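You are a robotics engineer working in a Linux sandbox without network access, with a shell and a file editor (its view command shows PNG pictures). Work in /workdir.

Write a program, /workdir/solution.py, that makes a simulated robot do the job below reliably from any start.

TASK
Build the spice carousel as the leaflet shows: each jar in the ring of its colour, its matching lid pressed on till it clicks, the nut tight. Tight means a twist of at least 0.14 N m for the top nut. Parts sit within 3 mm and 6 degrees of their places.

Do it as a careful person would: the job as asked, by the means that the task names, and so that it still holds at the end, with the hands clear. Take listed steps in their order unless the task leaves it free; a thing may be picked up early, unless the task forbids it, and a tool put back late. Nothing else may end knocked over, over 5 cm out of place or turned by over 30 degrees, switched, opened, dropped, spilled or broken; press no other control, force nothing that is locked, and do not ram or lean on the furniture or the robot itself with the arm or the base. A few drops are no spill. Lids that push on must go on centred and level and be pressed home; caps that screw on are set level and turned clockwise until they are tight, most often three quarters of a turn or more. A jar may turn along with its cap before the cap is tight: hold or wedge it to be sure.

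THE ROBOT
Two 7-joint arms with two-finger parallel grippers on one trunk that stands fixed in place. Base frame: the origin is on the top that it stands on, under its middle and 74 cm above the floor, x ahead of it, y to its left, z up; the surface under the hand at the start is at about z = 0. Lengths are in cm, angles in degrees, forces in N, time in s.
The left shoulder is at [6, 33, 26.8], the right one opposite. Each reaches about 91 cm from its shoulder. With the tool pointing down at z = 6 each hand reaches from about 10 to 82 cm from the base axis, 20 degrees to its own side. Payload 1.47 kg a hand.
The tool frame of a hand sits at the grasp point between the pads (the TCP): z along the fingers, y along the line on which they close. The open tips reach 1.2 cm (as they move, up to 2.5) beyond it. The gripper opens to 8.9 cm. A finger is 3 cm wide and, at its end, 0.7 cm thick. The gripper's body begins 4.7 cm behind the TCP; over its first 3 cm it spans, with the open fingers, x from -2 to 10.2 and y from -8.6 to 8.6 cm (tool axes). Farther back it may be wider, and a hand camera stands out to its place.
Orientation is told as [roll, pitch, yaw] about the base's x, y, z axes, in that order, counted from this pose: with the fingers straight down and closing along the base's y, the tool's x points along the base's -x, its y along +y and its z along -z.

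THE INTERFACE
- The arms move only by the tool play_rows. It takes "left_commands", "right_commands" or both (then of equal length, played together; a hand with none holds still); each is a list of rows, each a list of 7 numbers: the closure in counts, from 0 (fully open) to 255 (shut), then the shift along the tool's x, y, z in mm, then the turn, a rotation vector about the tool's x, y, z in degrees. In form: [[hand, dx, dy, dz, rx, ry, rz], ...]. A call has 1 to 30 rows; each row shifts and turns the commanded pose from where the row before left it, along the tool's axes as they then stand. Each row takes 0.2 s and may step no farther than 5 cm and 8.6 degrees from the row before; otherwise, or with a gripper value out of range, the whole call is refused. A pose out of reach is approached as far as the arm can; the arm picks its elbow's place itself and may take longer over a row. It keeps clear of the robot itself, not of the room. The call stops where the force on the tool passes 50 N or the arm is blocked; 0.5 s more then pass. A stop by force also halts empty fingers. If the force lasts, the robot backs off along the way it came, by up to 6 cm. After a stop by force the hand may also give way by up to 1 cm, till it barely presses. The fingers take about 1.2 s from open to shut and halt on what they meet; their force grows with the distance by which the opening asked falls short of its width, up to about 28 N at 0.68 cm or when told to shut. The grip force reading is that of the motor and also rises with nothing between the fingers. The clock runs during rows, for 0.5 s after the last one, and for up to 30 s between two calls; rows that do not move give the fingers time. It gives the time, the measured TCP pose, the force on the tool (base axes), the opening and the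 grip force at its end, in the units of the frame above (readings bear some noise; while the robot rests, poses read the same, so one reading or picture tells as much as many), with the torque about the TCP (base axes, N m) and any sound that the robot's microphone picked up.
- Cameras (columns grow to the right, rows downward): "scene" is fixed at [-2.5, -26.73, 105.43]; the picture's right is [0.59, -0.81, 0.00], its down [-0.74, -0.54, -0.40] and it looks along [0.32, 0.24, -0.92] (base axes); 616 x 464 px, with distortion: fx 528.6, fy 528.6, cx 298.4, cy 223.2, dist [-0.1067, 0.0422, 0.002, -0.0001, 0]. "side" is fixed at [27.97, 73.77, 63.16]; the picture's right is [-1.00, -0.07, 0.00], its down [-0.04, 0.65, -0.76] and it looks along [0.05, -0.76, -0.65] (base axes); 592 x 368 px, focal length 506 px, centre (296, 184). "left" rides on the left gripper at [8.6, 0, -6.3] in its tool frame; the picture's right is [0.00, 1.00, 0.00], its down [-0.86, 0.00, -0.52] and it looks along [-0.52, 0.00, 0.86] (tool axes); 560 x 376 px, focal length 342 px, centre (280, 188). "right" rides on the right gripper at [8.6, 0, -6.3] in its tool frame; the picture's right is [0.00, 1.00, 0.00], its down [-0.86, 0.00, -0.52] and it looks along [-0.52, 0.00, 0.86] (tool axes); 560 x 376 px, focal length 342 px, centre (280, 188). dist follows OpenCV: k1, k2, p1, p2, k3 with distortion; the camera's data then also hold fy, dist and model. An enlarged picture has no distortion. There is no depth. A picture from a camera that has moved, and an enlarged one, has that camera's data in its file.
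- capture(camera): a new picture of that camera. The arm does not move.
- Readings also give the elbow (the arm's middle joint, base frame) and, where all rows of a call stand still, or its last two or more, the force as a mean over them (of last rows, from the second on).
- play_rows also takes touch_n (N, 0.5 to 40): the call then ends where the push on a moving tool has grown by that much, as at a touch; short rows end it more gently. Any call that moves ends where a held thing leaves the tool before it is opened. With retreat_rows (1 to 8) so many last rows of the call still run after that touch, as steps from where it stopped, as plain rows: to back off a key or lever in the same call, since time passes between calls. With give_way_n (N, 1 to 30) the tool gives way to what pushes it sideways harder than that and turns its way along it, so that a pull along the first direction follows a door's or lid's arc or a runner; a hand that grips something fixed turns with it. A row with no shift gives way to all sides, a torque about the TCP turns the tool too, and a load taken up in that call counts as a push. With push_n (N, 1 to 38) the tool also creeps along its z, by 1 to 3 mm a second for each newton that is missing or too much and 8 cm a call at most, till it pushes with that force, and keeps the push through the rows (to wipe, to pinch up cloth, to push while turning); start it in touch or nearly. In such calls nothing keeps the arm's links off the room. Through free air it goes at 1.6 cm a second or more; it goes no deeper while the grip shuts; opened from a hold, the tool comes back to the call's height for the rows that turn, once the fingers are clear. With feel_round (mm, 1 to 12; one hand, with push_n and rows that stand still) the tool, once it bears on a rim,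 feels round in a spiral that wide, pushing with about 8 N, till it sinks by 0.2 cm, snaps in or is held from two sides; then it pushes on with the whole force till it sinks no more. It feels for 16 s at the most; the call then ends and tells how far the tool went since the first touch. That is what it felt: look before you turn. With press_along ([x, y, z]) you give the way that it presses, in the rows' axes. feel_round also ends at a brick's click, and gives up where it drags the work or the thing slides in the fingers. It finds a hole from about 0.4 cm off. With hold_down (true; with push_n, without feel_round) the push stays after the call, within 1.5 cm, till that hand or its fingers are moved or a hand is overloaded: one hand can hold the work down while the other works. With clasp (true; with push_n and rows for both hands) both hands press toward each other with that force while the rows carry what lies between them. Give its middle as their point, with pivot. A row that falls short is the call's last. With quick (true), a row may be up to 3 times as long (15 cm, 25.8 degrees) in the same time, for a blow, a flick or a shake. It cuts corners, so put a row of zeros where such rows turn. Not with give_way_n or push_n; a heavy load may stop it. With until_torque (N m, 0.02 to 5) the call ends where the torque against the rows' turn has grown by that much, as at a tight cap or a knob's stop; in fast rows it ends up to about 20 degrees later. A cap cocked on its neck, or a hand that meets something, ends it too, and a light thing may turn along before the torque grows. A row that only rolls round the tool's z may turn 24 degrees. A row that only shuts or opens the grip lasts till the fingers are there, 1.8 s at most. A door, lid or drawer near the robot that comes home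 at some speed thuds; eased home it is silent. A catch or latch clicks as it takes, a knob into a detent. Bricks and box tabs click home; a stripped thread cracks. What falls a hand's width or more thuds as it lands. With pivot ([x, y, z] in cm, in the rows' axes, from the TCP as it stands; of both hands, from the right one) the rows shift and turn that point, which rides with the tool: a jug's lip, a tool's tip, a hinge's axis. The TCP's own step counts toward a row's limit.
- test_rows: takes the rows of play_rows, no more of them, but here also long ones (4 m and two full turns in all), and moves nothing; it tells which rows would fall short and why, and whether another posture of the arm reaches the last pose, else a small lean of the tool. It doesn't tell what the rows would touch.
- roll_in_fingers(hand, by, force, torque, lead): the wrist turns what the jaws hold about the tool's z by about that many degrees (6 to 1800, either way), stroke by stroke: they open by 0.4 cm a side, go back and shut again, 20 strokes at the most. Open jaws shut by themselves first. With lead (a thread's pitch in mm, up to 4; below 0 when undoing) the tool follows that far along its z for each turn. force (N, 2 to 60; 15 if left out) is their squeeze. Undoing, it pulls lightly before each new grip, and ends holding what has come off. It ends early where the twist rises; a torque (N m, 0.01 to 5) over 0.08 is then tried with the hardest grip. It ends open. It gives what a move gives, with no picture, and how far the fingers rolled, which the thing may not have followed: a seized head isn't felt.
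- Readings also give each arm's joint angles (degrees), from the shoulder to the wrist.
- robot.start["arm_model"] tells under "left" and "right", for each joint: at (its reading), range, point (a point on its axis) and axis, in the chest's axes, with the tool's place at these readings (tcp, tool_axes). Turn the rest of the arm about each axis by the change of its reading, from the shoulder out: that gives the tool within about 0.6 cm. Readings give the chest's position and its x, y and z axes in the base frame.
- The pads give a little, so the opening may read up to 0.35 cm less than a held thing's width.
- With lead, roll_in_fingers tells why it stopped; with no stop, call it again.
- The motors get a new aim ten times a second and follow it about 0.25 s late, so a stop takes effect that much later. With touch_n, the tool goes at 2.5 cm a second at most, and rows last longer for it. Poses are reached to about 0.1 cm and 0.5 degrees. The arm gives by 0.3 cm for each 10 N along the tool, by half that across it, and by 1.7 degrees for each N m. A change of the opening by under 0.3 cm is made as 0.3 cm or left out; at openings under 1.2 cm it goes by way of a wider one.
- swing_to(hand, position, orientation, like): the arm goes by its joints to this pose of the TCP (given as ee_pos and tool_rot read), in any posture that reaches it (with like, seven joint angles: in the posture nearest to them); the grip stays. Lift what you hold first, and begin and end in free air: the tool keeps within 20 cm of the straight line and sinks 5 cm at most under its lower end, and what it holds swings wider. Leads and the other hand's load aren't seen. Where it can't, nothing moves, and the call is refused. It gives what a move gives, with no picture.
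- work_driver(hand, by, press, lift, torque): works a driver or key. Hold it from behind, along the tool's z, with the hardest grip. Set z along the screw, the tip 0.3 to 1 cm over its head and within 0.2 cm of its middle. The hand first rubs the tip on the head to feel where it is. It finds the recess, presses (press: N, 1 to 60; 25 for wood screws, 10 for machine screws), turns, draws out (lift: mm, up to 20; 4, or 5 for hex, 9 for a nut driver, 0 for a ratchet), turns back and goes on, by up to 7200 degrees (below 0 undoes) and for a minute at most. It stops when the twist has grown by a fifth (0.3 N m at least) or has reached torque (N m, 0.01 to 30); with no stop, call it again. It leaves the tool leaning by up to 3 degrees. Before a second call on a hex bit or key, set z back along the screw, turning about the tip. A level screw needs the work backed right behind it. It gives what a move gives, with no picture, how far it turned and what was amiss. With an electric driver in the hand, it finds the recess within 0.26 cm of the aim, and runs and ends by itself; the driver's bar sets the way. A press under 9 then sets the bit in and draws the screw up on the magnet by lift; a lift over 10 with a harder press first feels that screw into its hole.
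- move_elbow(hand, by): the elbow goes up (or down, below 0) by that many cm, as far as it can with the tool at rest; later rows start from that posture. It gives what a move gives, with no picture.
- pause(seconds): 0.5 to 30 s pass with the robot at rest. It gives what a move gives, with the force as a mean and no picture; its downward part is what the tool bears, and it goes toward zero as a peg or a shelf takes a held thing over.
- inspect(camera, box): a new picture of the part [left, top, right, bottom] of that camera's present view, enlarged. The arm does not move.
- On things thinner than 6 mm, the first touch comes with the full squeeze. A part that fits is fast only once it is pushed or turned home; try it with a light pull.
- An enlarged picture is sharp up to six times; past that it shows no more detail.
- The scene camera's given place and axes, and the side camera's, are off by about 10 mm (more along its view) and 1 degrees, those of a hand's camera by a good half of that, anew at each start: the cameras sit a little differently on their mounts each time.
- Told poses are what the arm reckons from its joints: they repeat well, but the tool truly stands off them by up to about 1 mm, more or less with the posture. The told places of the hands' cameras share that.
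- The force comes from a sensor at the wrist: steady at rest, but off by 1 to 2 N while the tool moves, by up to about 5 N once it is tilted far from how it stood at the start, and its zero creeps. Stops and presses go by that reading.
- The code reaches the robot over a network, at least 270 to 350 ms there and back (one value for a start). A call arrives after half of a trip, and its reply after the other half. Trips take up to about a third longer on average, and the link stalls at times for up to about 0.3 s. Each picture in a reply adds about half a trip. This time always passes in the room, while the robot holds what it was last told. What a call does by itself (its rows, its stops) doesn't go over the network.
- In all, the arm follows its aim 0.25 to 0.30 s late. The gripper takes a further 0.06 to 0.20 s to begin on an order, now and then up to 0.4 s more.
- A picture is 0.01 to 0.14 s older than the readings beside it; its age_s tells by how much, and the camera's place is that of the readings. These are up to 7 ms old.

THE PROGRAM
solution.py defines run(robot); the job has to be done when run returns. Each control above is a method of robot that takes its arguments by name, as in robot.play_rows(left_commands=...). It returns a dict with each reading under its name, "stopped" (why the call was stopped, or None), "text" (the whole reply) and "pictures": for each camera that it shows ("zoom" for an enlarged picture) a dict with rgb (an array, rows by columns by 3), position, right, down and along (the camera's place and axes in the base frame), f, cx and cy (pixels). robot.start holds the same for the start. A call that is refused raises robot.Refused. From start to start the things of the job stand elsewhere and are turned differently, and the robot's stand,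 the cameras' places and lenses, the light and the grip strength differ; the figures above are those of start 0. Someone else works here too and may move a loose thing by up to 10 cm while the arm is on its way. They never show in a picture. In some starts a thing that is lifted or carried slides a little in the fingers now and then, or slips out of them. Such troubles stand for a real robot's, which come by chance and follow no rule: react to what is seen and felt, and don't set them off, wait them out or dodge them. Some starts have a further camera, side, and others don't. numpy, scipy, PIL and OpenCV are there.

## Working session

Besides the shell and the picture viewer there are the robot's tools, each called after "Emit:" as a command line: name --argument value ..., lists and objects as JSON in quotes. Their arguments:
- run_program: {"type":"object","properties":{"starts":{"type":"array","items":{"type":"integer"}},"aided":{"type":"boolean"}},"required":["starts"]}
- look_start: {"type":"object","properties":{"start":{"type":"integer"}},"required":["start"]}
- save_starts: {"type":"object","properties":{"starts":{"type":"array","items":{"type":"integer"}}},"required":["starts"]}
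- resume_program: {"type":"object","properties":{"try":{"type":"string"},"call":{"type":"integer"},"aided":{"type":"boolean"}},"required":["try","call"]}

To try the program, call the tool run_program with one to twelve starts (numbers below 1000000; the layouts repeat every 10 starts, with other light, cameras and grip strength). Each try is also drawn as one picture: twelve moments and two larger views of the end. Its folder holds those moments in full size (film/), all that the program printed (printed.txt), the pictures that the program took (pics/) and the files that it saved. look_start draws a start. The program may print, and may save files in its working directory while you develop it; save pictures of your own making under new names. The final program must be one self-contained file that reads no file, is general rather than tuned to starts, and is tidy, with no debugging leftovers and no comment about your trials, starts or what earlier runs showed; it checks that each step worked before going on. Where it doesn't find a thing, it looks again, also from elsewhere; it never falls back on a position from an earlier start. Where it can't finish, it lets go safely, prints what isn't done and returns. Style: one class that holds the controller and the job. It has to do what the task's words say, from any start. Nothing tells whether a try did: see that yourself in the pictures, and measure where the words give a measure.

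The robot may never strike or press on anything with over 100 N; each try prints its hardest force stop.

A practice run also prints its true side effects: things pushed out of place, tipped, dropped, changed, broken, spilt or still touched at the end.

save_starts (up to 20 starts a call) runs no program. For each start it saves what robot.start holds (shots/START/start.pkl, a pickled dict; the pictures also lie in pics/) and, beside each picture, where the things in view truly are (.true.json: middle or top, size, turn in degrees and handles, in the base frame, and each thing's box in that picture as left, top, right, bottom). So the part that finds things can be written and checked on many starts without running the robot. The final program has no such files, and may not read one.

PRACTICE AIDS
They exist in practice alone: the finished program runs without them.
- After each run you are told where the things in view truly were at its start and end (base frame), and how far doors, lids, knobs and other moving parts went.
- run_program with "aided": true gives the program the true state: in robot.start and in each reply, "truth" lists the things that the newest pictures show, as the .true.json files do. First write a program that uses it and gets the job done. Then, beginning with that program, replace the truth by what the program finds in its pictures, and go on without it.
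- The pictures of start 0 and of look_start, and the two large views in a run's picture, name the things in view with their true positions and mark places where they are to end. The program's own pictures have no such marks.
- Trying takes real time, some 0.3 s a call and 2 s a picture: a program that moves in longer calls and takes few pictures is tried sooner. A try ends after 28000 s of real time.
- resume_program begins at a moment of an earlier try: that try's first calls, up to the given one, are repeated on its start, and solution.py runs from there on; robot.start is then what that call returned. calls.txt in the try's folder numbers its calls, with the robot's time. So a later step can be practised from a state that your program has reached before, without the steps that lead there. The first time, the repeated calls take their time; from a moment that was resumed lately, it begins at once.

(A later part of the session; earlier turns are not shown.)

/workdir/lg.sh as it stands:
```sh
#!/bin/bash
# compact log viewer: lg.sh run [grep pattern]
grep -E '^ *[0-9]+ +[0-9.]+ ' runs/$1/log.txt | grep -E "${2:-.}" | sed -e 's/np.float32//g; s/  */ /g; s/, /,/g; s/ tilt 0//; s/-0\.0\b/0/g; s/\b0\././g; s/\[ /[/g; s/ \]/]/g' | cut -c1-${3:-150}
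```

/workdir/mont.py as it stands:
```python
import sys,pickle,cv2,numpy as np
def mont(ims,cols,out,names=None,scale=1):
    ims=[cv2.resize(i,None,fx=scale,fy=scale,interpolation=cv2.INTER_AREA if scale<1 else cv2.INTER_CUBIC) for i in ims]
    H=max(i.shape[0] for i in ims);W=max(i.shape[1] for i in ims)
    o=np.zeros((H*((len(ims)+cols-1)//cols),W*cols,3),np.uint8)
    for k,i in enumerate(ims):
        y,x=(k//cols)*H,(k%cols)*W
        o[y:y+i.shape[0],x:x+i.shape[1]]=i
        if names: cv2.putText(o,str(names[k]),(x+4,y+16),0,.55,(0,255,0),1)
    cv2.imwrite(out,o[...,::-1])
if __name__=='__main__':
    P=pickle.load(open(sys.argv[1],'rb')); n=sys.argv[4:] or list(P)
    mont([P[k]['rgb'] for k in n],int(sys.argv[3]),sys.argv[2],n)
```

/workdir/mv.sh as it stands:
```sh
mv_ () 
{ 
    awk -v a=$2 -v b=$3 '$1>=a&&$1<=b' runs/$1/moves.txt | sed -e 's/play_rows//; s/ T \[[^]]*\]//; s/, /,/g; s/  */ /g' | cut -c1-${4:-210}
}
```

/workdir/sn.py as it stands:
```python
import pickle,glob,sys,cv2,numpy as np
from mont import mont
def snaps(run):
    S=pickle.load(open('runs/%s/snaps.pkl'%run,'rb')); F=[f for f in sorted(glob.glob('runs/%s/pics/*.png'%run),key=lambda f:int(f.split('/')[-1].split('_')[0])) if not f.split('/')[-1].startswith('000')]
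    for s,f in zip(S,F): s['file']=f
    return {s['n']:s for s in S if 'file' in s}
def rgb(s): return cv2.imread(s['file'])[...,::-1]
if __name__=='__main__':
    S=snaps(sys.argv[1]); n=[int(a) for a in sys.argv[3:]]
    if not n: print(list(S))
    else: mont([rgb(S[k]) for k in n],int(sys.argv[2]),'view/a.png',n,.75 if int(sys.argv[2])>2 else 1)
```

View /workdir/view/a.png

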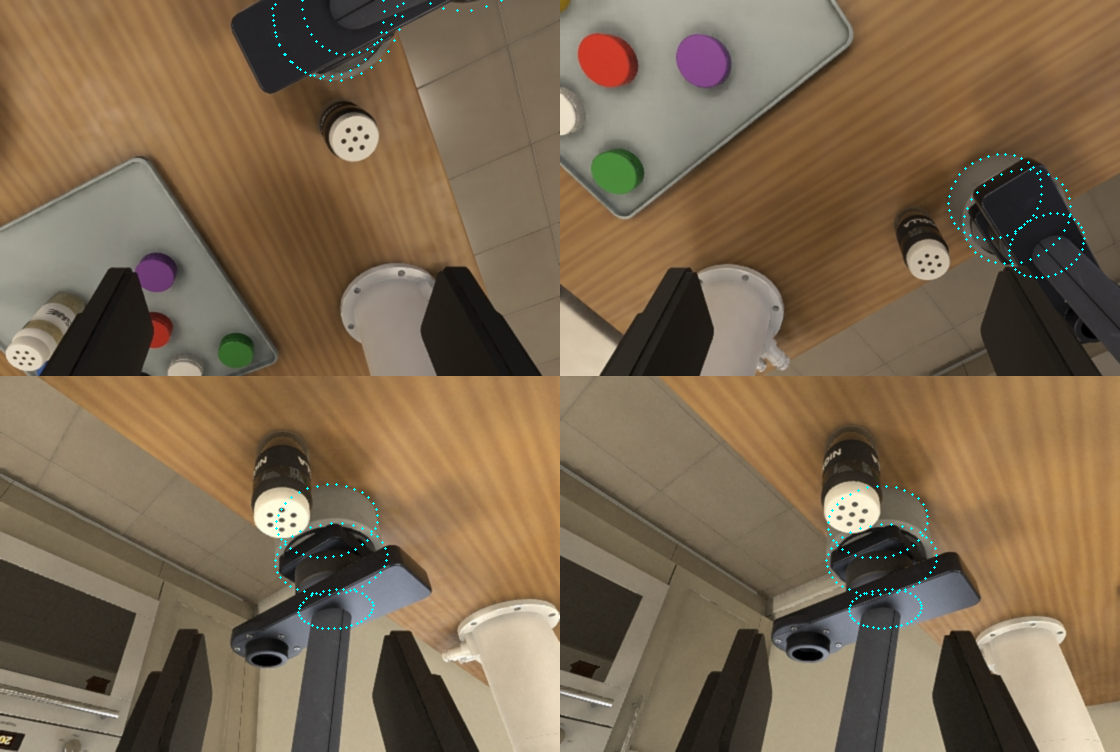

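```bash
cd /workdir; . ./mv.sh; n=$(./lg.sh 021_start48 'TROUBLE' | head -1 | awk '{print $1}'); ./lg.sh 021_start48 . 150 | awk -v n=$n '$1>n-16&&$1<=n+3' | grep -v '>>'; mv_ 021_start48 $((n-4)) $((n+5)) 170 | sed 's/J \[[^]]*\]//'; echo; n=$(./lg.sh 021_start46 'purple lid is not' | head -1 | awk '{print $1}'); ./lg.sh 021_start46 'purple' 160 | head -20
```

```text
 94 181.5 BRING sleeve 0 -216 [34.9 -13.61 6.8]
 96 186.1 held sleeve m .95 off [-.11 -.09 8.39] d [-.11 -.09 .14] lean [-1.6,1.2] op 2.6 err [-.14,.22,-.34]
 96 186.1 carousel turntable m .86 [34.98 -13.67 2.67] d [.07 -.07 -.06] lean [0,0] yaw 1.3 err [.07,.13,-.13] 
 98 188.1 held sleeve m .98 off [-.16 -.12 8.45] d [-.05 -.03 .06] lean [-.3,.1] op 2.6 err [-.15,.26,-.38] tilt 2
 98 188.1 carousel turntable m .86 [34.96 -13.65 2.63] d [-.02 .02 -.05] lean [0,0] yaw 1.3 err [.06,.15,-.17] 
 101 196.4 lower False [35.02 -13.72 14.01] [-1.1 -.1 .4]
 102 198.0 lower True [34.97 -13.73 13.2] [-.1 .1 -.1]
 103 199.2 lower True [34.95 -13.71 13.12] [-.8 .1 -.5]
 104 200.5 lower True [34.95 -13.71 13.1] [-.3 .1 -.4]
 105 201.9 lower True [34.93 -13.69 13.07] [-.4 .1 -.2]
 106 203.3 lower True [34.97 -13.7 12.96] [-1.1 -.2 -.4]
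 107 204.8 lower True [35.04 -13.72 12.9] [-1.3 -.8 -.2]
 108 208.7 lower True [34.85 -13.63 5.96] [-11.5 . 14.1]
 108 208.7 TROUBLE the sleeve would not go into its place
 110 215.6 spot [16. -2.5 .] 6.3
 104 200.5 right 16 {'touch_n': 10} [35.22,-14.09,21.54] [-0.2,-1.9,144.0] F [-0.3,0.1,-0.7] op 2.6 27.5  ["stopped in row 2 (right hand): the 
 105 201.9 right 15 {'touch_n': 13} [35.24,-14.07,21.51] [0.0,-2.1,143.8] F [-0.4,0.1,-0.5] op 2.6 27.7  ["stopped in row 3 (right hand): the f
 106 203.3 right 15 {'touch_n': 16} [35.26,-14.05,21.4] [0.1,-1.9,143.9] F [-1.1,-0.2,-0.7] op 2.6 28.0  ["stopped in row 3 (right hand): the f
 107 204.8 right 15 {'touch_n': 19} [35.33,-14.07,21.34] [0.1,-1.9,143.9] F [-1.3,-0.8,-0.5] op 2.6 27.9  ["stopped in row 4 (right hand): the 
 108 208.7 right 15 {'touch_n': 22} [35.18,-14.02,14.4] [0.0,-2.3,143.7] F [-11.5,0.0,13.8] op 2.6 27.5  []
 109 209.8 right 1 {} [35.18,-14.02,14.4] [0.0,-2.3,143.7] F [-7.0,2.7,2.8] op 2.6 27.9  []
 110 215.6 right 25 {'touch_n': 7} [35.31,-14.15,26.46] [-0.2,-1.8,143.5] F [0.1,-0.2,-0.3] op 2.6 27.9  []
 112 219.4 right 13 {} [16.36,-2.72,18.44] [-0.2,-2.3,176.9] F [0.1,-0.4,-0.1] op 2.6 28.2  []

 32 50.8 purple jar [48.88 14.7 .39] 3 err [-.12,.0,.01]
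 32 50.8 purple lid [19.31 23.18 .1] 7 
 305 685.2 PICK purple jar left 0 42 rise .0 cost .0 [48.88 14.7 .39]
 308 690.3 sight purple jar m .94 [48.89 14.64 .4] d [.01 -.06 .02] lean [0,.0] yaw 30.1 err [-.11,-.06,.03] [.93]
 310 693.3 sight purple jar m .93 [48.9 14.64 .39] d [.01 -. -.01] lean [0,.0] yaw 30.1 err [-.1,-.06,.01] [.81]
 314 700.5 BRING purple jar 0 79 [40.48 -9.92 3.6]
 316 704.5 held purple jar m .96 off [-.05 .04 6.91] d [-.02 .04 .01] lean [-.1,.1] op 4.29 err [-.05,-.06,-.02]
 318 709.6 held purple jar m .94 off [-.04 .03 6.86] d [. -.01 -.05] lean [0,-.2] op 4.29 err [-.11,-.04,.08]
 470 993.0 PICK purple lid left -20 179 rise .0 cost 5.9 [19.31 23.18 .1]
 473 999.1 sight purple lid m .88 [19.31 23.23 .1] d [. .05 -.] lean [0,0] yaw 21.3 [.97]
 475 1001.5 sight purple lid m .81 [19.31 23.23 .02] d [-. -. -.08] lean [0,0] yaw 21.3 [.97]
 482 1016.9 held purple lid m 1.00 off [.61 .04 2.71] d [.07 .04 -.06] lean [.7,.1] op 4.48 
 487 1028.0 PICK purple lid left 0 177 rise .0 cost .9 [16.11 -1.08 .]
 490 1031.2 sight purple lid m .97 [15.98 -1.06 .] d [-.13 .02 .] lean [0,.0] yaw 19.3 [.98]
 492 1033.6 sight purple lid m .98 [16. -1.07 -.04] d [.02 -.01 -.05] lean [0,.0] yaw 19.3 [.97]
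 496 1042.6 BRING purple lid 0 109 [40.15 -9.66 10.8]
 498 1047.8 held purple lid m 1.00 off [.14 .17 2.54] d [.11 .17 -.03] lean [-.2,-.5] op 4.48 
 500 1052.1 held purple lid m 1.00 off [.18 .09 2.5] d [.05 -.09 -.05] lean [.3,.1] op 4.48 
 500 1052.1 jar purple jar m .95 [40.12 -9.47 3.61] d [-.02 .08 .01] lean [.2,-.3] yaw 10.8 err [-.06,.01,.04] 
 523 1095.7 TROUBLE the purple lid is not in its place
```

```bash
cd /workdir; . ./mv.sh; for r in 021_start40 021_start41 021_start42 021_start45 021_start47; do for n in $(./lg.sh $r 'slipped' | awk '{print $1}'); do echo == $r $(./lg.sh $r 'slipped' | awk -v n=$n '$1==n{print $5,$6}'); mv_ $r $((n-3)) $n 150 | sed 's/J \[[^]]*\]//; s/stopped in//; s/(.* hand).*//'| tail -3; ./lg.sh $r 'found|WATCH' 120 | awk -v n=$n '$1>=n&&$1<n+14' | head -3; done; done
```

```text
== 021_start40 orange jar
 183 506.8 left 1 {} [33.73,14.9,7.34] [-0.1,0.2,51.5] F [-0.1,-0.5,0.1] op 4.28 27.4  []
 184 508.0 left 2 {} [33.71,14.9,8.82] [-0.1,0.1,51.4] F [-0.1,-0.2,-1.0] op 4.28 26.6  []
 186 510.5 left 16 {} [33.67,14.12,22.39] [-0.3,0.1,51.8] F [0.1,-0.1,-0.3] op 0.0 7.6  [' row 6 
 190 515.4 WATCH orange jar [33.8,14.7,4.4] -> [33.2,14.6,4.4]
 193 519.2 found orange jar m .00 [33.04 14.69 .42] d lean [.0,0] yaw 19.8 err [-.16,.09,.05] 
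== 021_start41 white jar
 302 717.6 left 1 {} [36.21,9.49,7.46] [-0.2,-0.1,127.6] F [0.2,0.1,0.7] op 4.23 26.8  []
 303 718.9 left 2 {} [36.18,9.52,8.94] [-0.2,0.0,127.6] F [0.0,0.3,0.0] op 4.23 26.4  []
 305 720.8 left 19 {} [36.18,9.58,19.12] [0.0,0.0,127.5] F [-0.2,0.2,0.4] op 1.44 1.4  [' row 4 
 310 726.2 WATCH white jar [36.4,9.7,4.4] -> [38.8,4.1,2.6] tilt 90
== 021_start42 blue jar
 224 575.5 left 1 {} [28.79,7.13,7.44] [0.2,0.2,156.2] F [-0.6,-0.4,0.2] op 4.28 27.3  []
 225 576.9 left 2 {} [28.79,7.12,8.89] [0.2,0.1,156.2] F [-0.8,-0.2,-1.0] op 4.28 27.5  []
 227 579.2 left 30 {} [29.15,6.45,22.58] [0.0,0.3,152.4] F [-0.5,-0.6,0.0] op 1.8 1.9  ['heard: thud',' row 6 (lef
 231 584.3 WATCH blue jar [28.8,7.1,4.4] -> [29.9,8.6,4.4]
 234 588.0 found blue jar m .00 [29.86 8.62 .42] d lean [0,0] yaw -16.4 err [-.04,.02,.04] 
== 021_start45 purple jar
 244 603.8 left 1 {} [48.72,12.01,7.21] [0.0,0.2,-131.2] F [0.6,0.1,0.3] op 4.25 27.8  []
 245 605.1 left 2 {} [48.75,11.99,8.73] [0.0,0.2,-131.2] F [0.6,0.1,-0.6] op 4.25 27.2  []
 247 607.8 left 30 {} [48.39,10.8,22.44] [0.0,0.1,-142.9] F [0.7,0.1,-0.3] op 0.0 8.6  ['heard: thud',' row 8 (left 
 251 614.1 WATCH purple jar [48.8,12.0,4.4] -> [45.2,18.9,2.6] tilt 90
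 251 614.1 WATCH yellow lid [42.4,22.2,1.2] -> [40.7,25.1,1.2]
== 021_start47 washer slipped
 41 88.8 right 1 {} [25.8,-33.02,3.19] [0.2,-34.1,-141.3] F [-0.8,0.3,0.8] op 5.28 27.4  []
 42 90.0 right 2 {} [25.77,-33.03,4.66] [0.1,-34.1,-141.3] F [-0.6,0.4,-0.4] op 5.28 27.6  []
 44 92.1 right 15 {} [25.67,-33.03,18.74] [0.1,-33.9,-141.3] F [-0.5,-0.1,0.2] op 1.92 1.1  [' row 5 (right hand
 52 101.8 found washer m .00 [25.26 -33.2 .3] d lean [.0,.0] yaw -25.7 err [.16,.1,-.1] 
== 021_start47 yellow jar
 250 616.8 left 1 {} [48.92,7.03,7.35] [-0.2,-0.1,83.9] F [-0.7,0.1,0.0] op 4.28 27.8  []
 251 618.0 left 2 {} [48.9,6.98,8.88] [-0.2,-0.1,83.9] F [-0.2,-0.4,-1.2] op 4.28 27.5  []
 253 620.0 left 16 {} [48.92,7.02,19.72] [-0.3,-0.1,83.9] F [-0.1,-0.1,-0.3] op 1.67 1.0  [' row 5 
 258 625.6 WATCH yellow jar [49.0,7.1,4.4] -> [49.5,7.4,4.4]
 261 629.5 found yellow jar m .00 [49.49 7.34 .43] d lean [0,.0] yaw -15.6 err [-.01,-.06,.05] 
== 021_start47 green jar
 289 677.3 left 1 {} [25.89,22.25,7.44] [-0.2,0.1,131.4] F [-0.2,0.4,0.0] op 4.28 27.5  []
 290 678.6 left 2 {} [25.97,22.28,9.07] [0.2,0.1,131.5] F [-1.0,0.6,2.0] op 4.24 9.5  []
 292 680.7 left 20 {} [25.87,22.28,21.7] [0.0,0.2,131.5] F [-0.3,0.0,-0.2] op 1.16 1.0  [' row 5 
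 297 686.2 WATCH green jar [25.9,22.3,4.4] -> [26.2,23.7,4.4]
 300 690.0 found green jar m .00 [26.13 23.7 .4] d lean [0,0] yaw -9.3 err [-.07,.0,.02] 
```

```bash
cd /workdir; . ./mv.sh; mv_ 021_start46 501 523 215 | sed 's/J \[[^]]*\]//; s/the force on the tool changed.*//'; ./lg.sh 021_start46 . 150 | awk '$1>500&&$1<524' | grep -v '>>'; python3 sn.py 021_start46 2 | tr ',' '\n' | awk '$1>495&&$1<525' | xargs
```

```text
 501 1055.3 left 7 {'touch_n': 5} [40.17,-9.27,14.61] [0.0,0.3,108.6] F [0.3,0.1,0.2] op 4.48 27.0  []
 502 1056.3 left 1 {} [40.18,-9.27,14.64] [0.5,0.3,109.1] F [0.4,0.2,0.4] op 4.48 27.1  []
 503 1059.8 left 17 {'touch_n': 4} [40.25,-9.34,13.24] [0.5,0.2,109.1] F [0.0,0.0,1.9] op 4.48 26.7  ["stopped in row 13 (left hand): 
 504 1062.7 left 10 {'push_n': 28} [40.71,-9.69,12.0] [-0.1,1.4,109.2] F [1.1,2.9,22.9] op 4.48 26.7  []
 505 1064.9 left 1 {} [40.67,-9.66,12.13] [0.0,1.3,109.1] F [0.3,0.1,0.3] op 5.89 0.1  []
 506 1065.9 left 1 {} [39.68,-9.22,13.84] [0.2,-0.9,108.7] F [0.1,0.0,0.2] op 5.84 0.1  []
 507 1068.1 left 1 {} [39.71,-9.27,13.89] [0.1,-0.9,109.0] F [0.5,0.0,0.4] op 4.51 27.4  []
 508 1069.5 left 11 {'touch_n': 3} [39.76,-9.3,13.87] [0.1,-0.9,109.0] F [0.5,0.0,1.0] op 4.51 27.8  ["stopped in row 3 (left hand): 
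 509 1072.4 left 10 {'push_n': 30} [40.42,-9.4,12.25] [-0.4,0.1,109.3] F [4.2,4.0,21.8] op 4.45 25.3  []
 510 1075.3 left 10 {'push_n': 38} [40.59,-9.64,10.45] [-0.2,0.7,109.4] F [4.8,3.5,30.6] op 4.4 25.6  ['heard: snap']
 511 1077.3 left 6 {} [39.31,-9.11,13.24] [0.5,-1.9,108.7] F [0.3,0.4,0.1] op 4.4 24.2  []
 512 1078.6 left 1 {} [39.32,-9.1,13.25] [0.4,-1.9,108.7] F [0.4,0.2,0.1] op 5.79 0.0  []
 513 1080.1 left 3 {} [39.47,-9.38,22.59] [0.5,-1.9,108.7] F [0.5,0.2,0.0] op 5.79 0.1  []
 516 1085.2 left 16 {} [20.07,55.03,29.88] [-0.2,0.2,59.8] F [0.5,0.0,0.2] op 5.79 0.0  []
 517 1086.9 right 1 {} [29.92,-55.04,29.96] [0.0,-0.2,-120.2] F [0.5,-0.5,-0.5] op 8.88 0.1  []
 519 1091.0 right 11 {} [36.61,-10.4,26.93] [0.0,10.0,-109.2] F [0.3,-0.9,-0.7] op 8.88 0.1  []
 522 1095.7 right 10 {} [40.45,-16.65,26.8] [-0.2,9.8,171.1] F [0.2,-0.5,-0.5] op 8.88 0.1  []
 503 1059.8 lower True [40.21 -9.56 10.74] [. . 1.5]
 504 1062.7 press 28 False [40.71 -9.95 9.51] [1.1 2.9 22.9]
 509 1072.4 press 30 False [40.42 -9.4 12.25] [4.2 4. 21.8]
 510 1075.3 press 38 True [40.59 -9.64 10.45] [4.8 3.5 30.6]
 514 1080.1 carousel turntable m .70 [34.64 -15.86 2.77] d [-. -.1 -.01] lean [.1,-.2] yaw 9.6 err [-.06,.03,-.03] 
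 520 1091.0 carousel turntable m .68 [34.75 -15.83 2.82] d [.11 .03 .05] lean [-.2,0] yaw 9.6 err [.04,.07,.02] 
 523 1095.7 carousel turntable m .66 [34.75 -15.82 2.81] d [.01 .01 -.] lean [-.1,.0] yaw 9.6 err [.05,.08,.01] 
 523 1095.7 TROUBLE the purple lid is not in its place
498 500 514 520 523
```

```bash
cd /workdir; ls; wc -l src/*.py; cat src/p1_head.py src/p2_motion.py
```

```text
build.py
cov.py
ctl.py
e1.py
e2.py
e3.py
e4.py
e5.py
e6.py
ed.py
geo.py
k0.npy
lg.sh
m1.py
m2.py
mont.py
mv.sh
off.py
pics
pr.sh
runs
shots
sn.py
solution.py
src
src_v1
src_v2
src_v3
st.py
start0
t1.py
t10.py
t11.py
t12.py
t13.py
t14.py
t15.py
t16.py
t17.py
t18.py
t19.py
t2.py
t20.py
t21.py
t22.py
t23.py
t24.py
t25.py
t26.py
t27.py
t28.py
t3.py
t4.py
t5.py
t6.py
t7.py
t8.py
t9.py
view
   26 src/air.py
   49 src/collect.py
   59 src/dev.py
  205 src/p1_head.py
  212 src/p2_motion.py
  341 src/p3_vision.py
  483 src/p4_job.py
   25 src/reach.py
  133 src/vis.py
 1533 total
"""Builds the spice carousel in the leaflet's order: washer, turntable, sleeve, nut, jars, lids.

Lengths are in cm and angles in degrees. A pose is [x, y, z, roll, tilt, yaw] of a TCP in the base frame;
a thing's pos is the middle of its underside. Everything is found with the two hand cameras.
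"""
from contextlib import suppress
from itertools import product
from types import SimpleNamespace as Record

import cv2
import numpy as np
from scipy.ndimage import maximum_filter
from scipy.optimize import linear_sum_assignment
from scipy.spatial.transform import Rotation

# The robot.
SIDE = {'left': 1, 'right': -1}
OTHER = {'left': 'right', 'right': 'left'}
SHOULDER = {'left': np.array([6., 33., 26.8]), 'right': np.array([6., -33., 26.8])}
LENS, GAZE = np.array([8.6, 0., -6.3]), np.array([-.516, 0., .857])
WIDEST = 8.88
STANDS = [(6., y, r, 0., top) for y in (-33., 33.) for r, top in ((6.4, 1.2), (4.8, 22.))] + [(0., 0., 6.2, 0., 100.)]
UP = np.array([0., 0., 1.])
CRUISE = 22.5
WALL = -69.  # The table stands in a corner, with a wall to the right.
PARK = {'left': np.array([20., 55., 30., 0., 0., 60.]), 'right': np.array([30., -55., 30., 0., 0., -120.])}
POSTURE = [20, -60, -25, 140, -25, 90, -100]
# Looks over the table: place looked at, distance, yaw and tilt.
SURVEY = {
    'left': [((32, 28), 46, 15, 20), ((27, 7), 46, 70, 20), ((14, 8), 46, 120, 10), ((16, 18), 44, 170, 10),
             ((31, 24), 46, 215, 20), ((37, 14), 34, 160, 0), ((38, 28), 46, 110, 20)],
    'right': [((36, -15), 44, -5, 20), ((28, -32), 46, -90, 20), ((18, -14), 46, -130, 10), ((21, -36), 42, -180, 10),
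              ((32, -30), 44, -260, 15), ((38, -38), 33, -170, 0), ((37, -12), 34, -90, 5)],
}

# The parts. solids: (radius, bottom, top). rims: circles that show as edges, (radius, height, side), where
# side 1 is the half that faces the camera, -1 the other half and 0 both. face: the circle that is searched for.
SHAPES = {
    'foot': Record(solids=[(7., 0., 1.14), (.5, 1.8, 15.3), (.4, 15.3, 16.7)], face=(7., 1.14),
                   rims=[(7., 1.14, -1), (7., .29, 1)]),
    'washer': Record(solids=[(2.7, 0., 1.)], face=(2.66, .96),
                     rims=[(2.54, 1., 0), (2.62, .66, 1), (2.62, .33, 1), (2.6, .05, 1)]),
    'turntable': Record(solids=[(11.2, 0., .8), (1.6, .8, 4.)], face=(2.42, 1.8),
                        rims=[(11.16, .72, -1), (1.57, 3.87, 0), (.54, 3.92, 0)]),
    'ring': Record(solids=[], rims=[(2.61, 1.8, -1), (2.56, .8, 1), (2.24, 1.8, 1), (2.3, .8, -1)]),
    'sleeve': Record(solids=[(1.3, 0., 8.45)], face=(1.28, 8.35), rims=[(1.28, 8.3, 0), (.54, 8.3, 0), (1.3, 0., 1)]),
    'nut': Record(solids=[(1.2, 0., 1.8), (1.72, 1.8, 3.3)], face=(1.72, 2.9),
                  rims=[(1.72, 3., 0), (1.72, 1.8, 1), (1.2, 0., 1)]),
    'jar': Record(solids=[(2.15, 0., 6.1), (2.05, 6.1, 6.9), (1.86, 6.9, 8.05)], face=(1.84, 8.),
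                  rims=[(1.86, 7.94, -1), (1.8, 8.03, 1), (1.91, 6.93, 1), (2.15, 6.14, 1), (2.17, 5., 1), (2.17, 2.26, 1),
                        (2.1, .05, 1)]),
    'hole': Record(solids=[], rims=[(.18, 8.05, 0)]),
    'lid': Record(solids=[(2.25, 0., 1.6)], face=(2.23, 1.55), rims=[(2.22, 1.49, -1), (2.19, 0., 1)]),
}
# How they are held: width between the pads, opening round it, height of the TCP over the underside, depth down the
# fingers at which the thing's axis crosses them, tilts of the tool and top speed (cm a row). The long rod has to
# pass beside the gripper, so the washer and the turntable are held aslant.
GRIPS = {
    'washer': Record(width=5.35, opening=6.4, height=2.4, lead=.9, tilts=(-34, -17, 0), step=3.),
    'turntable': Record(width=3.15, opening=4.6, height=4.05, lead=1.84, tilts=(-33,), step=1.6),
    'sleeve': Record(width=2.55, opening=4., height=8.2, lead=1.17, tilts=(0, -20, -33), step=3.),
    'nut': Record(width=3.52, opening=5., height=3.3, lead=1.2, tilts=(0, -20, -33), step=3.),
    'jar': Record(width=4.23, opening=5.4, height=6.9, lead=1.2, tilts=(0, -20, -33), step=3.),
    'lid': Record(width=4.48, opening=5.8, height=2.55, lead=.9, tilts=(0, -20, -33), step=3.),
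}
# Where they go, as heights of the underside: for a last look, where it meets its guide, where it comes to rest, and home.
# A part that stops within play of its rest is in.
SEATS = {
    'foot': Record(home=0.),
    'washer': Record(peek=18., entry=16.7, rest=1.8, home=1.8, play=2.9),
    'turntable': Record(peek=18., entry=16.7, rest=2.8, home=2.8, play=.5),
    'sleeve': Record(peek=18., entry=16.7, rest=6.8, home=6.8, play=.5),
    'nut': Record(peek=18., entry=16.7, rest=16.15, home=15.36, play=.3),
    'jar': Record(peek=6.6, entry=4.6, rest=3.6, home=3.6, play=.5),
    'lid': Record(peek=15.4, entry=11.65, rest=10.8, home=10.6, play=.4),
}
RING_PITCH, HOLE_PITCH = 8.3, .87
KINDS = ('turntable', 'foot', 'jar', 'nut', 'sleeve', 'washer', 'lid')  # the most telling first
# Hue, saturation and lightness (Lab) of the eight colours.
COLOURS = {'red': (37, 1., 45), 'orange': (56, .9, 55), 'yellow': (86, .75, 68), 'green': (134, .7, 45),
           'blue': (281, .55, 35), 'purple': (324, .7, 35), 'black': (70, .15, 28), 'white': (80, .15, 65)}
ORDER = ['washer', 'turntable', 'sleeve', 'nut'] + [f'{colour} {kind}' for kind in ('jar', 'lid') for colour in COLOURS]
GRID = .1
TRAY_FLOOR, TRAY_RIM = .4, 1.2
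FLOOR = .25  # Things stand on the table or on a tray.
MAP_CORNER, MAP_CELL = np.array([-10., -70.]), .2


def wrap(angle, period=360.):
    return (angle + period / 2) % period - period / 2


def unit(degrees):
    """Level unit vectors at these bearings."""
    a = np.radians(degrees)
    return np.stack([np.cos(a), np.sin(a), 0 * a], -1)


def turn(vector):
    return Rotation.from_rotvec(vector, degrees=True).as_matrix()


def ramp(value, zero, one):
    return np.clip((value - zero) / (one - zero), 0, 1)


def apart(a, b):
    """Distance as seen from above."""
    return np.linalg.norm(np.asarray(a)[..., :2] - np.asarray(b)[..., :2], axis=-1)


def bearing(origin, point):
    return np.degrees(np.arctan2(point[..., 1] - origin[1], point[..., 0] - origin[0]))


def axes_of(pose):
    return Rotation.from_euler('xyz', pose[..., 3:], degrees=True).as_matrix() @ np.diag([-1., 1., -1.])


def tip_depth(opening):
    """How far the fingertips reach beyond the TCP."""
    return np.sqrt(5.5 ** 2 - (opening / 2 - .9) ** 2) - 2.99


def gripper_points(opening):
    """Points all over the gripper, in the tool's axes."""
    half, tip = opening / 2, tip_depth(opening)
    boxes = [((-1.5, half, tip - 4), (1.5, half + .7, tip)), ((-.8, half, tip - 4.4), (.8, half + 1.4, tip - .5)),
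             ((-1.3, half, tip - 6), (1.3, half + 3, tip - 4.4)), ((-1.3, half, -7.5), (1.3, half + 4.7, -4.2)),
             ((-2, 0, -9), (2, 5.3, -4.7)), ((-3.4, 0, -15), (3.4, 5.3, -9)), ((-5.3, 0, -12), (-2.5, 2.5, -8.3)),
             ((7.6, 0, -9.4), (11.2, 1.6, -5.7)), ((3.5, 0, -12), (8, 1.2, -8.5)),
             ((-3.5, 0, -22), (3.5, 3.5, -15))]
    points = [p for low, high in boxes for p in product(*(np.linspace(a, b, int((b - a) / 1.6) + 2) for a, b in zip(low, high)))]
    return np.vstack([points, np.multiply(points, [1, -1, 1])])


def backed(pose, height):
    """A pose drawn back along the fingers till the TCP is at a height."""
    along = axes_of(pose)[:, 2]
    return pose + np.r_[along * (height - pose[2]) / along[2], 0, 0, 0]


def grasp_pose(kind, pos, tilt, yaw):
    """The pose that holds a thing standing at pos. Beside a shoulder's stand, the fingers take less of it."""
    grip, sin, cos = GRIPS[kind], abs(np.sin(np.radians(tilt))), np.cos(np.radians(tilt))
    height = max(grip.height, tip_depth(grip.width) * cos + 1.5 * sin + .1)
    shy = 1.4 * ramp(min(apart(pos, shoulder) for shoulder in SHOULDER.values()), 11., 9.8)
    return np.r_[pos + height * UP - (grip.lead + shy) * sin * unit(yaw), 0, tilt, yaw]


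def viewpoint(target, distance, yaw, tilt):
    """The pose whose camera looks at a place on the table."""
    pose = np.array([*target[:2], 0., 0., tilt, yaw])
    return pose - np.r_[axes_of(pose) @ (LENS + distance * GAZE), 0, 0, 0]


def project(view, points):
    q = (points - view.eye) @ view.axes
    return view.centre + view.f * q[..., :2] / np.maximum(q[..., 2:], .5)


def cast(view, pixel, height):
    """Where the ray through a pixel meets a level plane."""
    ray = view.axes @ np.r_[(pixel - view.centre) / view.f, 1.]
    return view.eye + ray * (height - view.eye[2]) / min(ray[2], -.01)


def sample(image, pixels):
    flat = pixels.reshape(-1, 2).astype(np.float32)
    values = cv2.remap(image, np.resize(flat, (len(flat) // 1000 + 1, 1000, 2)), None, cv2.INTER_LINEAR)
    return values.reshape((-1,) + image.shape[2:])[:len(flat)].reshape(pixels.shape[:-1] + image.shape[2:])


def hidden(points, eye, cylinders):
    """Which points the upright cylinders (x, y, radius, bottom, top) hide from the eye."""
    c = np.reshape(cylinders, (1, -1, 5))
    ray = (eye - points)[:, None]
    rise = np.where(abs(ray[..., 2]) < 1e-6, 1e-6, ray[..., 2])
    first, last = np.sort([(c[..., 3] + .1 - points[:, 2:]) / rise, (c[..., 4] - .1 - points[:, 2:]) / rise], 0).clip(0, 1)
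    off = c[..., :2] - points[:, None, :2]
    t = ((off * ray[..., :2]).sum(-1) / ((ray[..., :2] ** 2).sum(-1) + 1e-9)).clip(first, last)
    return ((last > first) & (apart(t[..., None] * ray, off) < c[..., 2] - .1)).any(1)


def hull(pos, rot, solid, margin):
    """Points that enclose a solid (radius, bottom, top) of a thing."""
    radius, bottom, top = solid
    circle = (radius + margin) * unit(np.arange(0, 360, 10))
    return pos + np.vstack([circle + (bottom - margin) * UP, circle + (top + margin) * UP]) @ rot.T


def saturation(lab):
    return np.hypot(lab[..., 1], lab[..., 2]) / (lab[..., 0] + 10)


def colour_gap(lab, colour):
    """How unlike a named colour Lab values are; below 1 is a match."""
    hue, depth, lightness = COLOURS[colour]
    if depth < .3:
        beyond = (lab[..., 0] - lightness) * (1 if colour == 'black' else -1)
        return np.hypot(np.maximum(saturation(lab) - depth, 0) / .3, np.maximum(beyond, 0) / 30)
    off = wrap(np.degrees(np.arctan2(lab[..., 2], lab[..., 1])) - hue)
    return np.hypot(off / 22, np.maximum(depth - saturation(lab), 0) / (.65 * depth))




class Carousel:
    """The controller and the job. One hand works at a time; a step that goes wrong raises RuntimeError."""

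    def __init__(self, robot):
        self.robot, self.state = robot, robot.start
        self.hand, self.held = 'right', None
        self.closure = dict.fromkeys(SIDE, 0)
        self.mount = {hand: np.zeros(7) for hand in SIDE}
        self.things, self.last_seen, self.rings = {}, {}, {}
        self.snags, self.clicked = [], False
        self.trays, self.leaflet = None, None

    # ------------------------------------------------------------------ moving

    def reading(self, name):
        return np.array(self.state[f'{self.hand}_{name}'], float)

    def pose(self):
        """The working hand's pose, with the yaw counted on through the wrist's whole range."""
        pose = np.r_[self.reading('ee_pos'), self.reading('tool_rot')]
        rough = bearing(SHOULDER[self.hand], pose) + SIDE[self.hand] * (self.reading('joint angles')[6] + 160)
        pose[5] = rough + wrap(pose[5] - rough)
        return pose

    def call(self, control, **arguments):
        """Runs a control, listens for a click and keeps track of the held thing."""
        try:
            self.state = getattr(self.robot, control)(**arguments)
        except self.robot.Refused as refusal:
            raise RuntimeError(f'{control} was refused: {refusal}') from refusal
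        self.clicked |= 'snap' in self.state['text']
        thing = self.held
        if thing:
            pose = self.pose()
            thing.frame = axes_of(pose)
            thing.pos, thing.rot = pose[:3] + thing.frame @ thing.offset, thing.frame @ thing.attitude
            if 'left the tool' in self.state['text'] or self.reading('opening') < GRIPS[thing.kind].width - 1.:
                self.held = None
                self.lose(thing)
                raise RuntimeError(f'the {thing.name} slipped out of the fingers')
        return self.state

    def play(self, steps, **options):
        rows = [[self.closure[self.hand], *map(float, step)] for step in steps]
        return self.call('play_rows', **{self.hand + '_commands': rows}, **options)

    def set_fingers(self, opening):
        self.closure[self.hand] = round(255 * (1 - opening / WIDEST))
        self.play(np.zeros((1, 6)))

    def steps(self, poses, step):
        """Rows through poses. They bend round the robot's stands, and a jar or lid round the rod."""
        keep_out = [(SHOULDER[self.hand], 24.), (np.zeros(3), 20.)]
        if self.held and self.held.colour:
            keep_out.append((self.base().pos, 7.))
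        path, t = [self.pose()], np.linspace(0, 1, 101)
        for goal in poses:
            line, along = path[-1] + np.outer(t, goal - path[-1]), unit(bearing(path[-1], goal))
            across = np.cross(UP, along)
            for centre, radius in keep_out:
                radius, aside = min(radius, *apart(line[[0, -1]], centre)), (line[:, :3] - centre) @ across
                needed = np.sqrt((radius ** 2 - ((line[:, :3] - centre) @ along) ** 2).clip(0))
                line[:, :3] += np.outer((needed - abs(aside)).clip(0), np.copysign(1, aside[50]) * across)
            swing = bearing(SHOULDER[self.hand], line)
            line[:, 5] += swing - swing[0] - t * (swing[-1] - swing[0])
            change = np.diff(line, axis=0, prepend=line[:1])
            rows = np.cumsum(np.maximum(np.linalg.norm(change[:, :3], axis=1), np.linalg.norm(change[:, 3:], axis=1) / 1.8) / step + 1e-9)
            marks = np.linspace(0, rows[-1], int(rows[-1]) + 2)[1:]
            path += list(np.transpose([np.interp(marks, rows, column) for column in line.T]))
        path = np.array(path)
        axes = axes_of(path)
        return np.c_[10 * np.einsum('ni,nij->nj', np.diff(path[:, :3], axis=0), axes[:-1]),
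                     Rotation.from_matrix(axes[:-1].transpose(0, 2, 1) @ axes[1:]).as_rotvec(degrees=True)]

    def move(self, *poses, step=None, **options):
        """Moves through poses. With touch_n, it returns False where the move ended short."""
        steps = self.steps(poses, step or (GRIPS[self.held.kind].step if self.held else 4.5))
        for first in range(0, len(steps), 30):
            stopped = self.play(steps[first:first + 30], **options)['stopped']
            if stopped or 'out of reach' in self.state['text'] and np.linalg.norm(self.pose()[:3] - poses[-1][:3]) > .5:
                if options:
                    return False
                raise RuntimeError(stopped or 'a pose was out of reach')
        return True

    def shift(self, by, **options):
        return self.move(self.pose() + np.r_[by, 0, 0, 0], **options)

    def route(self, goal):
        """The way to a pose over all that stands on the table."""
        start, level = self.pose(), self.cruise(self.held.kind if self.held else None)
        return [np.r_[pose[:2], level, pose[3:]] for pose in (start, goal) if pose[2] < level - .5] + [goal]

    @staticmethod
    def cruise(kind):
        return CRUISE if kind in (None, 'jar') else max(CRUISE, GRIPS[kind].height + 19.5)

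    def travel(self, goal):
        self.move(*self.route(goal))

    def can_reach(self, *poses):
        rows = [[self.closure[self.hand], *map(float, step)] for step in self.steps(self.route(poses[0]) + list(poses[1:]), 15.)]
        try:
            return 'fall short' not in self.robot.test_rows(**{self.hand + '_commands': rows})['text']
        except self.robot.Refused:
            return False

    def withdraw(self):
        """Draws the hand back along its fingers, up to the cruising height."""
        if self.pose()[2] < CRUISE - .5:
            self.move(backed(self.pose(), CRUISE))

    def raise_elbow(self):
        if abs(self.reading('joint angles')[2]) > 70:
            with suppress(self.robot.Refused):
                self.state = self.robot.move_elbow(hand=self.hand, by=25)

    def park(self):
        """Takes the hand aside, by the joints where the arm is cramped or twisted."""
        self.raise_elbow()
        goal = PARK[self.hand].copy()
        goal[4] = self.pose()[4] * bool(self.held)
        free = self.can_reach(goal)
        if free:
            self.travel(goal)
        else:
            self.shift(max(goal[2] - self.pose()[2], 1.) * UP, touch_n=10)
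        if not free or abs(self.reading('joint angles')[2]) > 100:
            self.call('swing_to', hand=self.hand, position=goal[:3].tolist(), orientation=goal[3:].tolist(), like=POSTURE)

    def use(self, hand):
        if hand != self.hand:
            self.park()
            self.hand = hand

    # ------------------------------------------------------------------ choosing how to hold

    def inside(self, points):
        """How far points lie inside (above 0) or outside a tray."""
        return sample(self.trays, (points[..., :2] - MAP_CORNER) / MAP_CELL)

    def floor(self, pos):
        return FLOOR if self.trays is None else TRAY_FLOOR * (self.inside(pos) > 0)

    def room(self, poses, points, pos, but):
        """For poses that differ in yaw alone, the least gap between points in the tool's axes and what stands round pos."""
        world = poses[:, None, :3] + points @ axes_of(poses).transpose(0, 2, 1)
        height, low = world[0, :, 2], np.argsort(world[0, :, 2])[:200]
        # The leaflet leans back from just behind the farthest thing.
        gap = np.minimum(self.leaflet + .55 * height - world[..., 0], world[..., 1] - WALL).min(1)
        # A tray's rim is shunned but rules nothing out, since the map is rough and the fingers come down gently.
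        rim = np.maximum(np.sign(self.inside(pos)) * self.inside(world[:, low]) - .35, height[low] - TRAY_RIM).min(1)
        gap = np.minimum(gap, np.maximum(rim, .2 + .03 * rim))
        rings = [(*t.pos[:2], 10.9, t.pos[2], t.pos[2] + 1.8) for t in self.things.values()
                 if t.kind == 'turntable' and t.state != 'held' and t.name not in but]
        spread = apart(world[0], pos)
        for x, y, radius, bottom, top in self.cylinders(but) + STANDS + rings:
            beyond = np.maximum(bottom - height, height - top)
            near = (beyond < 1.3) & (abs(spread - apart(pos, (x, y))) < radius + 1.3)
            beside = np.hypot(world[:, near, 0] - x, world[:, near, 1] - y) - radius
            gap = np.minimum(gap, np.maximum(beside, beyond[near]).min(1, initial=9.))
        return gap

    def stances(self, hand, kind, pos, tilts, but, rises=(0.,)):
        """The ways for a hand to hold a thing standing at pos, with their costs. A rise is a grip so much higher up."""
        grip, shoulder, found = GRIPS[kind], SHOULDER[hand], []
        gripper, around = gripper_points(grip.opening), np.arange(20, 296, 5)
        swept = np.vstack([gripper - back * UP for back in (0, 2, 5, 9)])
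        yaws = bearing(shoulder, pos) + SIDE[hand] * around
        for tilt, rise in product(tilts, rises):
            poses = np.array([grasp_pose(kind, pos + rise * UP, tilt, yaw) for yaw in yaws])
            room = self.room(poses, swept, pos, but)
            wrists = np.array([poses[:, :3] - back * axes_of(poses)[:, :, 2] for back in (25, 45)])
            wrist = np.linalg.norm(wrists[0] - shoulder, axis=1)
            cost = 3 * ramp(room, 1.2, .1) ** 2 + 4 * ramp(room, .4, .1) + abs(tilt) / 30 + 2 * rise
            cost += ramp(wrist, 24, 17) + 4 * ramp(wrist, 19.7, 17.5) + 2 * ramp(wrist, 55, 72) + 2 * ramp(-SIDE[hand] * pos[1], 0, 25)
            cost += 3 * ramp(apart(wrists, (0, 0)).min(0), 18, 11) + 4 * ramp(wrists[..., 0].min(0), 8, -2)
            cost += 6 * ramp(apart(wrists, SHOULDER[OTHER[hand]]).min(0), 26, 18) + 9 * ramp(wrists[..., 1].min(0) - WALL, 12, 2)
            cost += .5 * ramp(abs(around - 157), 100, 140) + ramp(apart(pos, shoulder), 17, 11) * abs(around - 180) / 30
            cost += abs(yaws - self.pose()[5]) / 500 if hand == self.hand else .6
            for snag in self.snags:
                cost += 3 * (apart(snag, pos) < 2) * (abs(snag[4] - tilt) < 5) * ramp(abs(wrap(yaws - snag[5], 180)), 50, 20)
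            found += [Record(cost=cost[k], hand=hand, pose=poses[k], tilt=tilt, yaw=yaws[k], rise=rise)
                      for k in np.flatnonzero((room > .1) & (wrist > 16.5) & (wrist < 72))]
        return found

    def choose(self, stances, kind):
        """The best of the stances that the arm can reach; its hand becomes the working one."""
        self.raise_elbow()
        for tests in (6, 24):
            costs = np.array([stance.cost for stance in stances])
            for _ in range(min(len(stances), tests)):
                best = stances[np.argmin(costs)]
                self.use(best.hand)
                away = backed(best.pose, CRUISE)
                if self.can_reach(np.r_[best.pose[:2], self.cruise(kind), best.pose[3:]] if self.held else away, best.pose, away):
                    return best
                costs += [((s.hand, s.tilt) == (best.hand, best.tilt)) * (1 + 50 * (abs(s.yaw - best.yaw) < 12)) for s in stances]
            self.park()
        raise RuntimeError(f'there is no room or reach for the {kind}')

    def carry_pose(self, pos, tilt, yaw):
        """The pose that stands the held thing upright at pos."""
        axes = axes_of(np.r_[pos, 0, tilt, yaw])
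        axis = axes @ self.held.attitude[:, 2]
        lean = min(np.degrees(np.arccos(axis[2].clip(-1, 1))), 35.)
        axes = turn(lean * unit(bearing(np.zeros(3), axis) - 90)) @ axes
        angles = Rotation.from_matrix(axes @ np.diag([-1., 1., -1.])).as_euler('xyz', degrees=True)
        return np.r_[pos - axes @ self.held.offset, angles[:2], yaw + wrap(angles[2] - yaw)]
```

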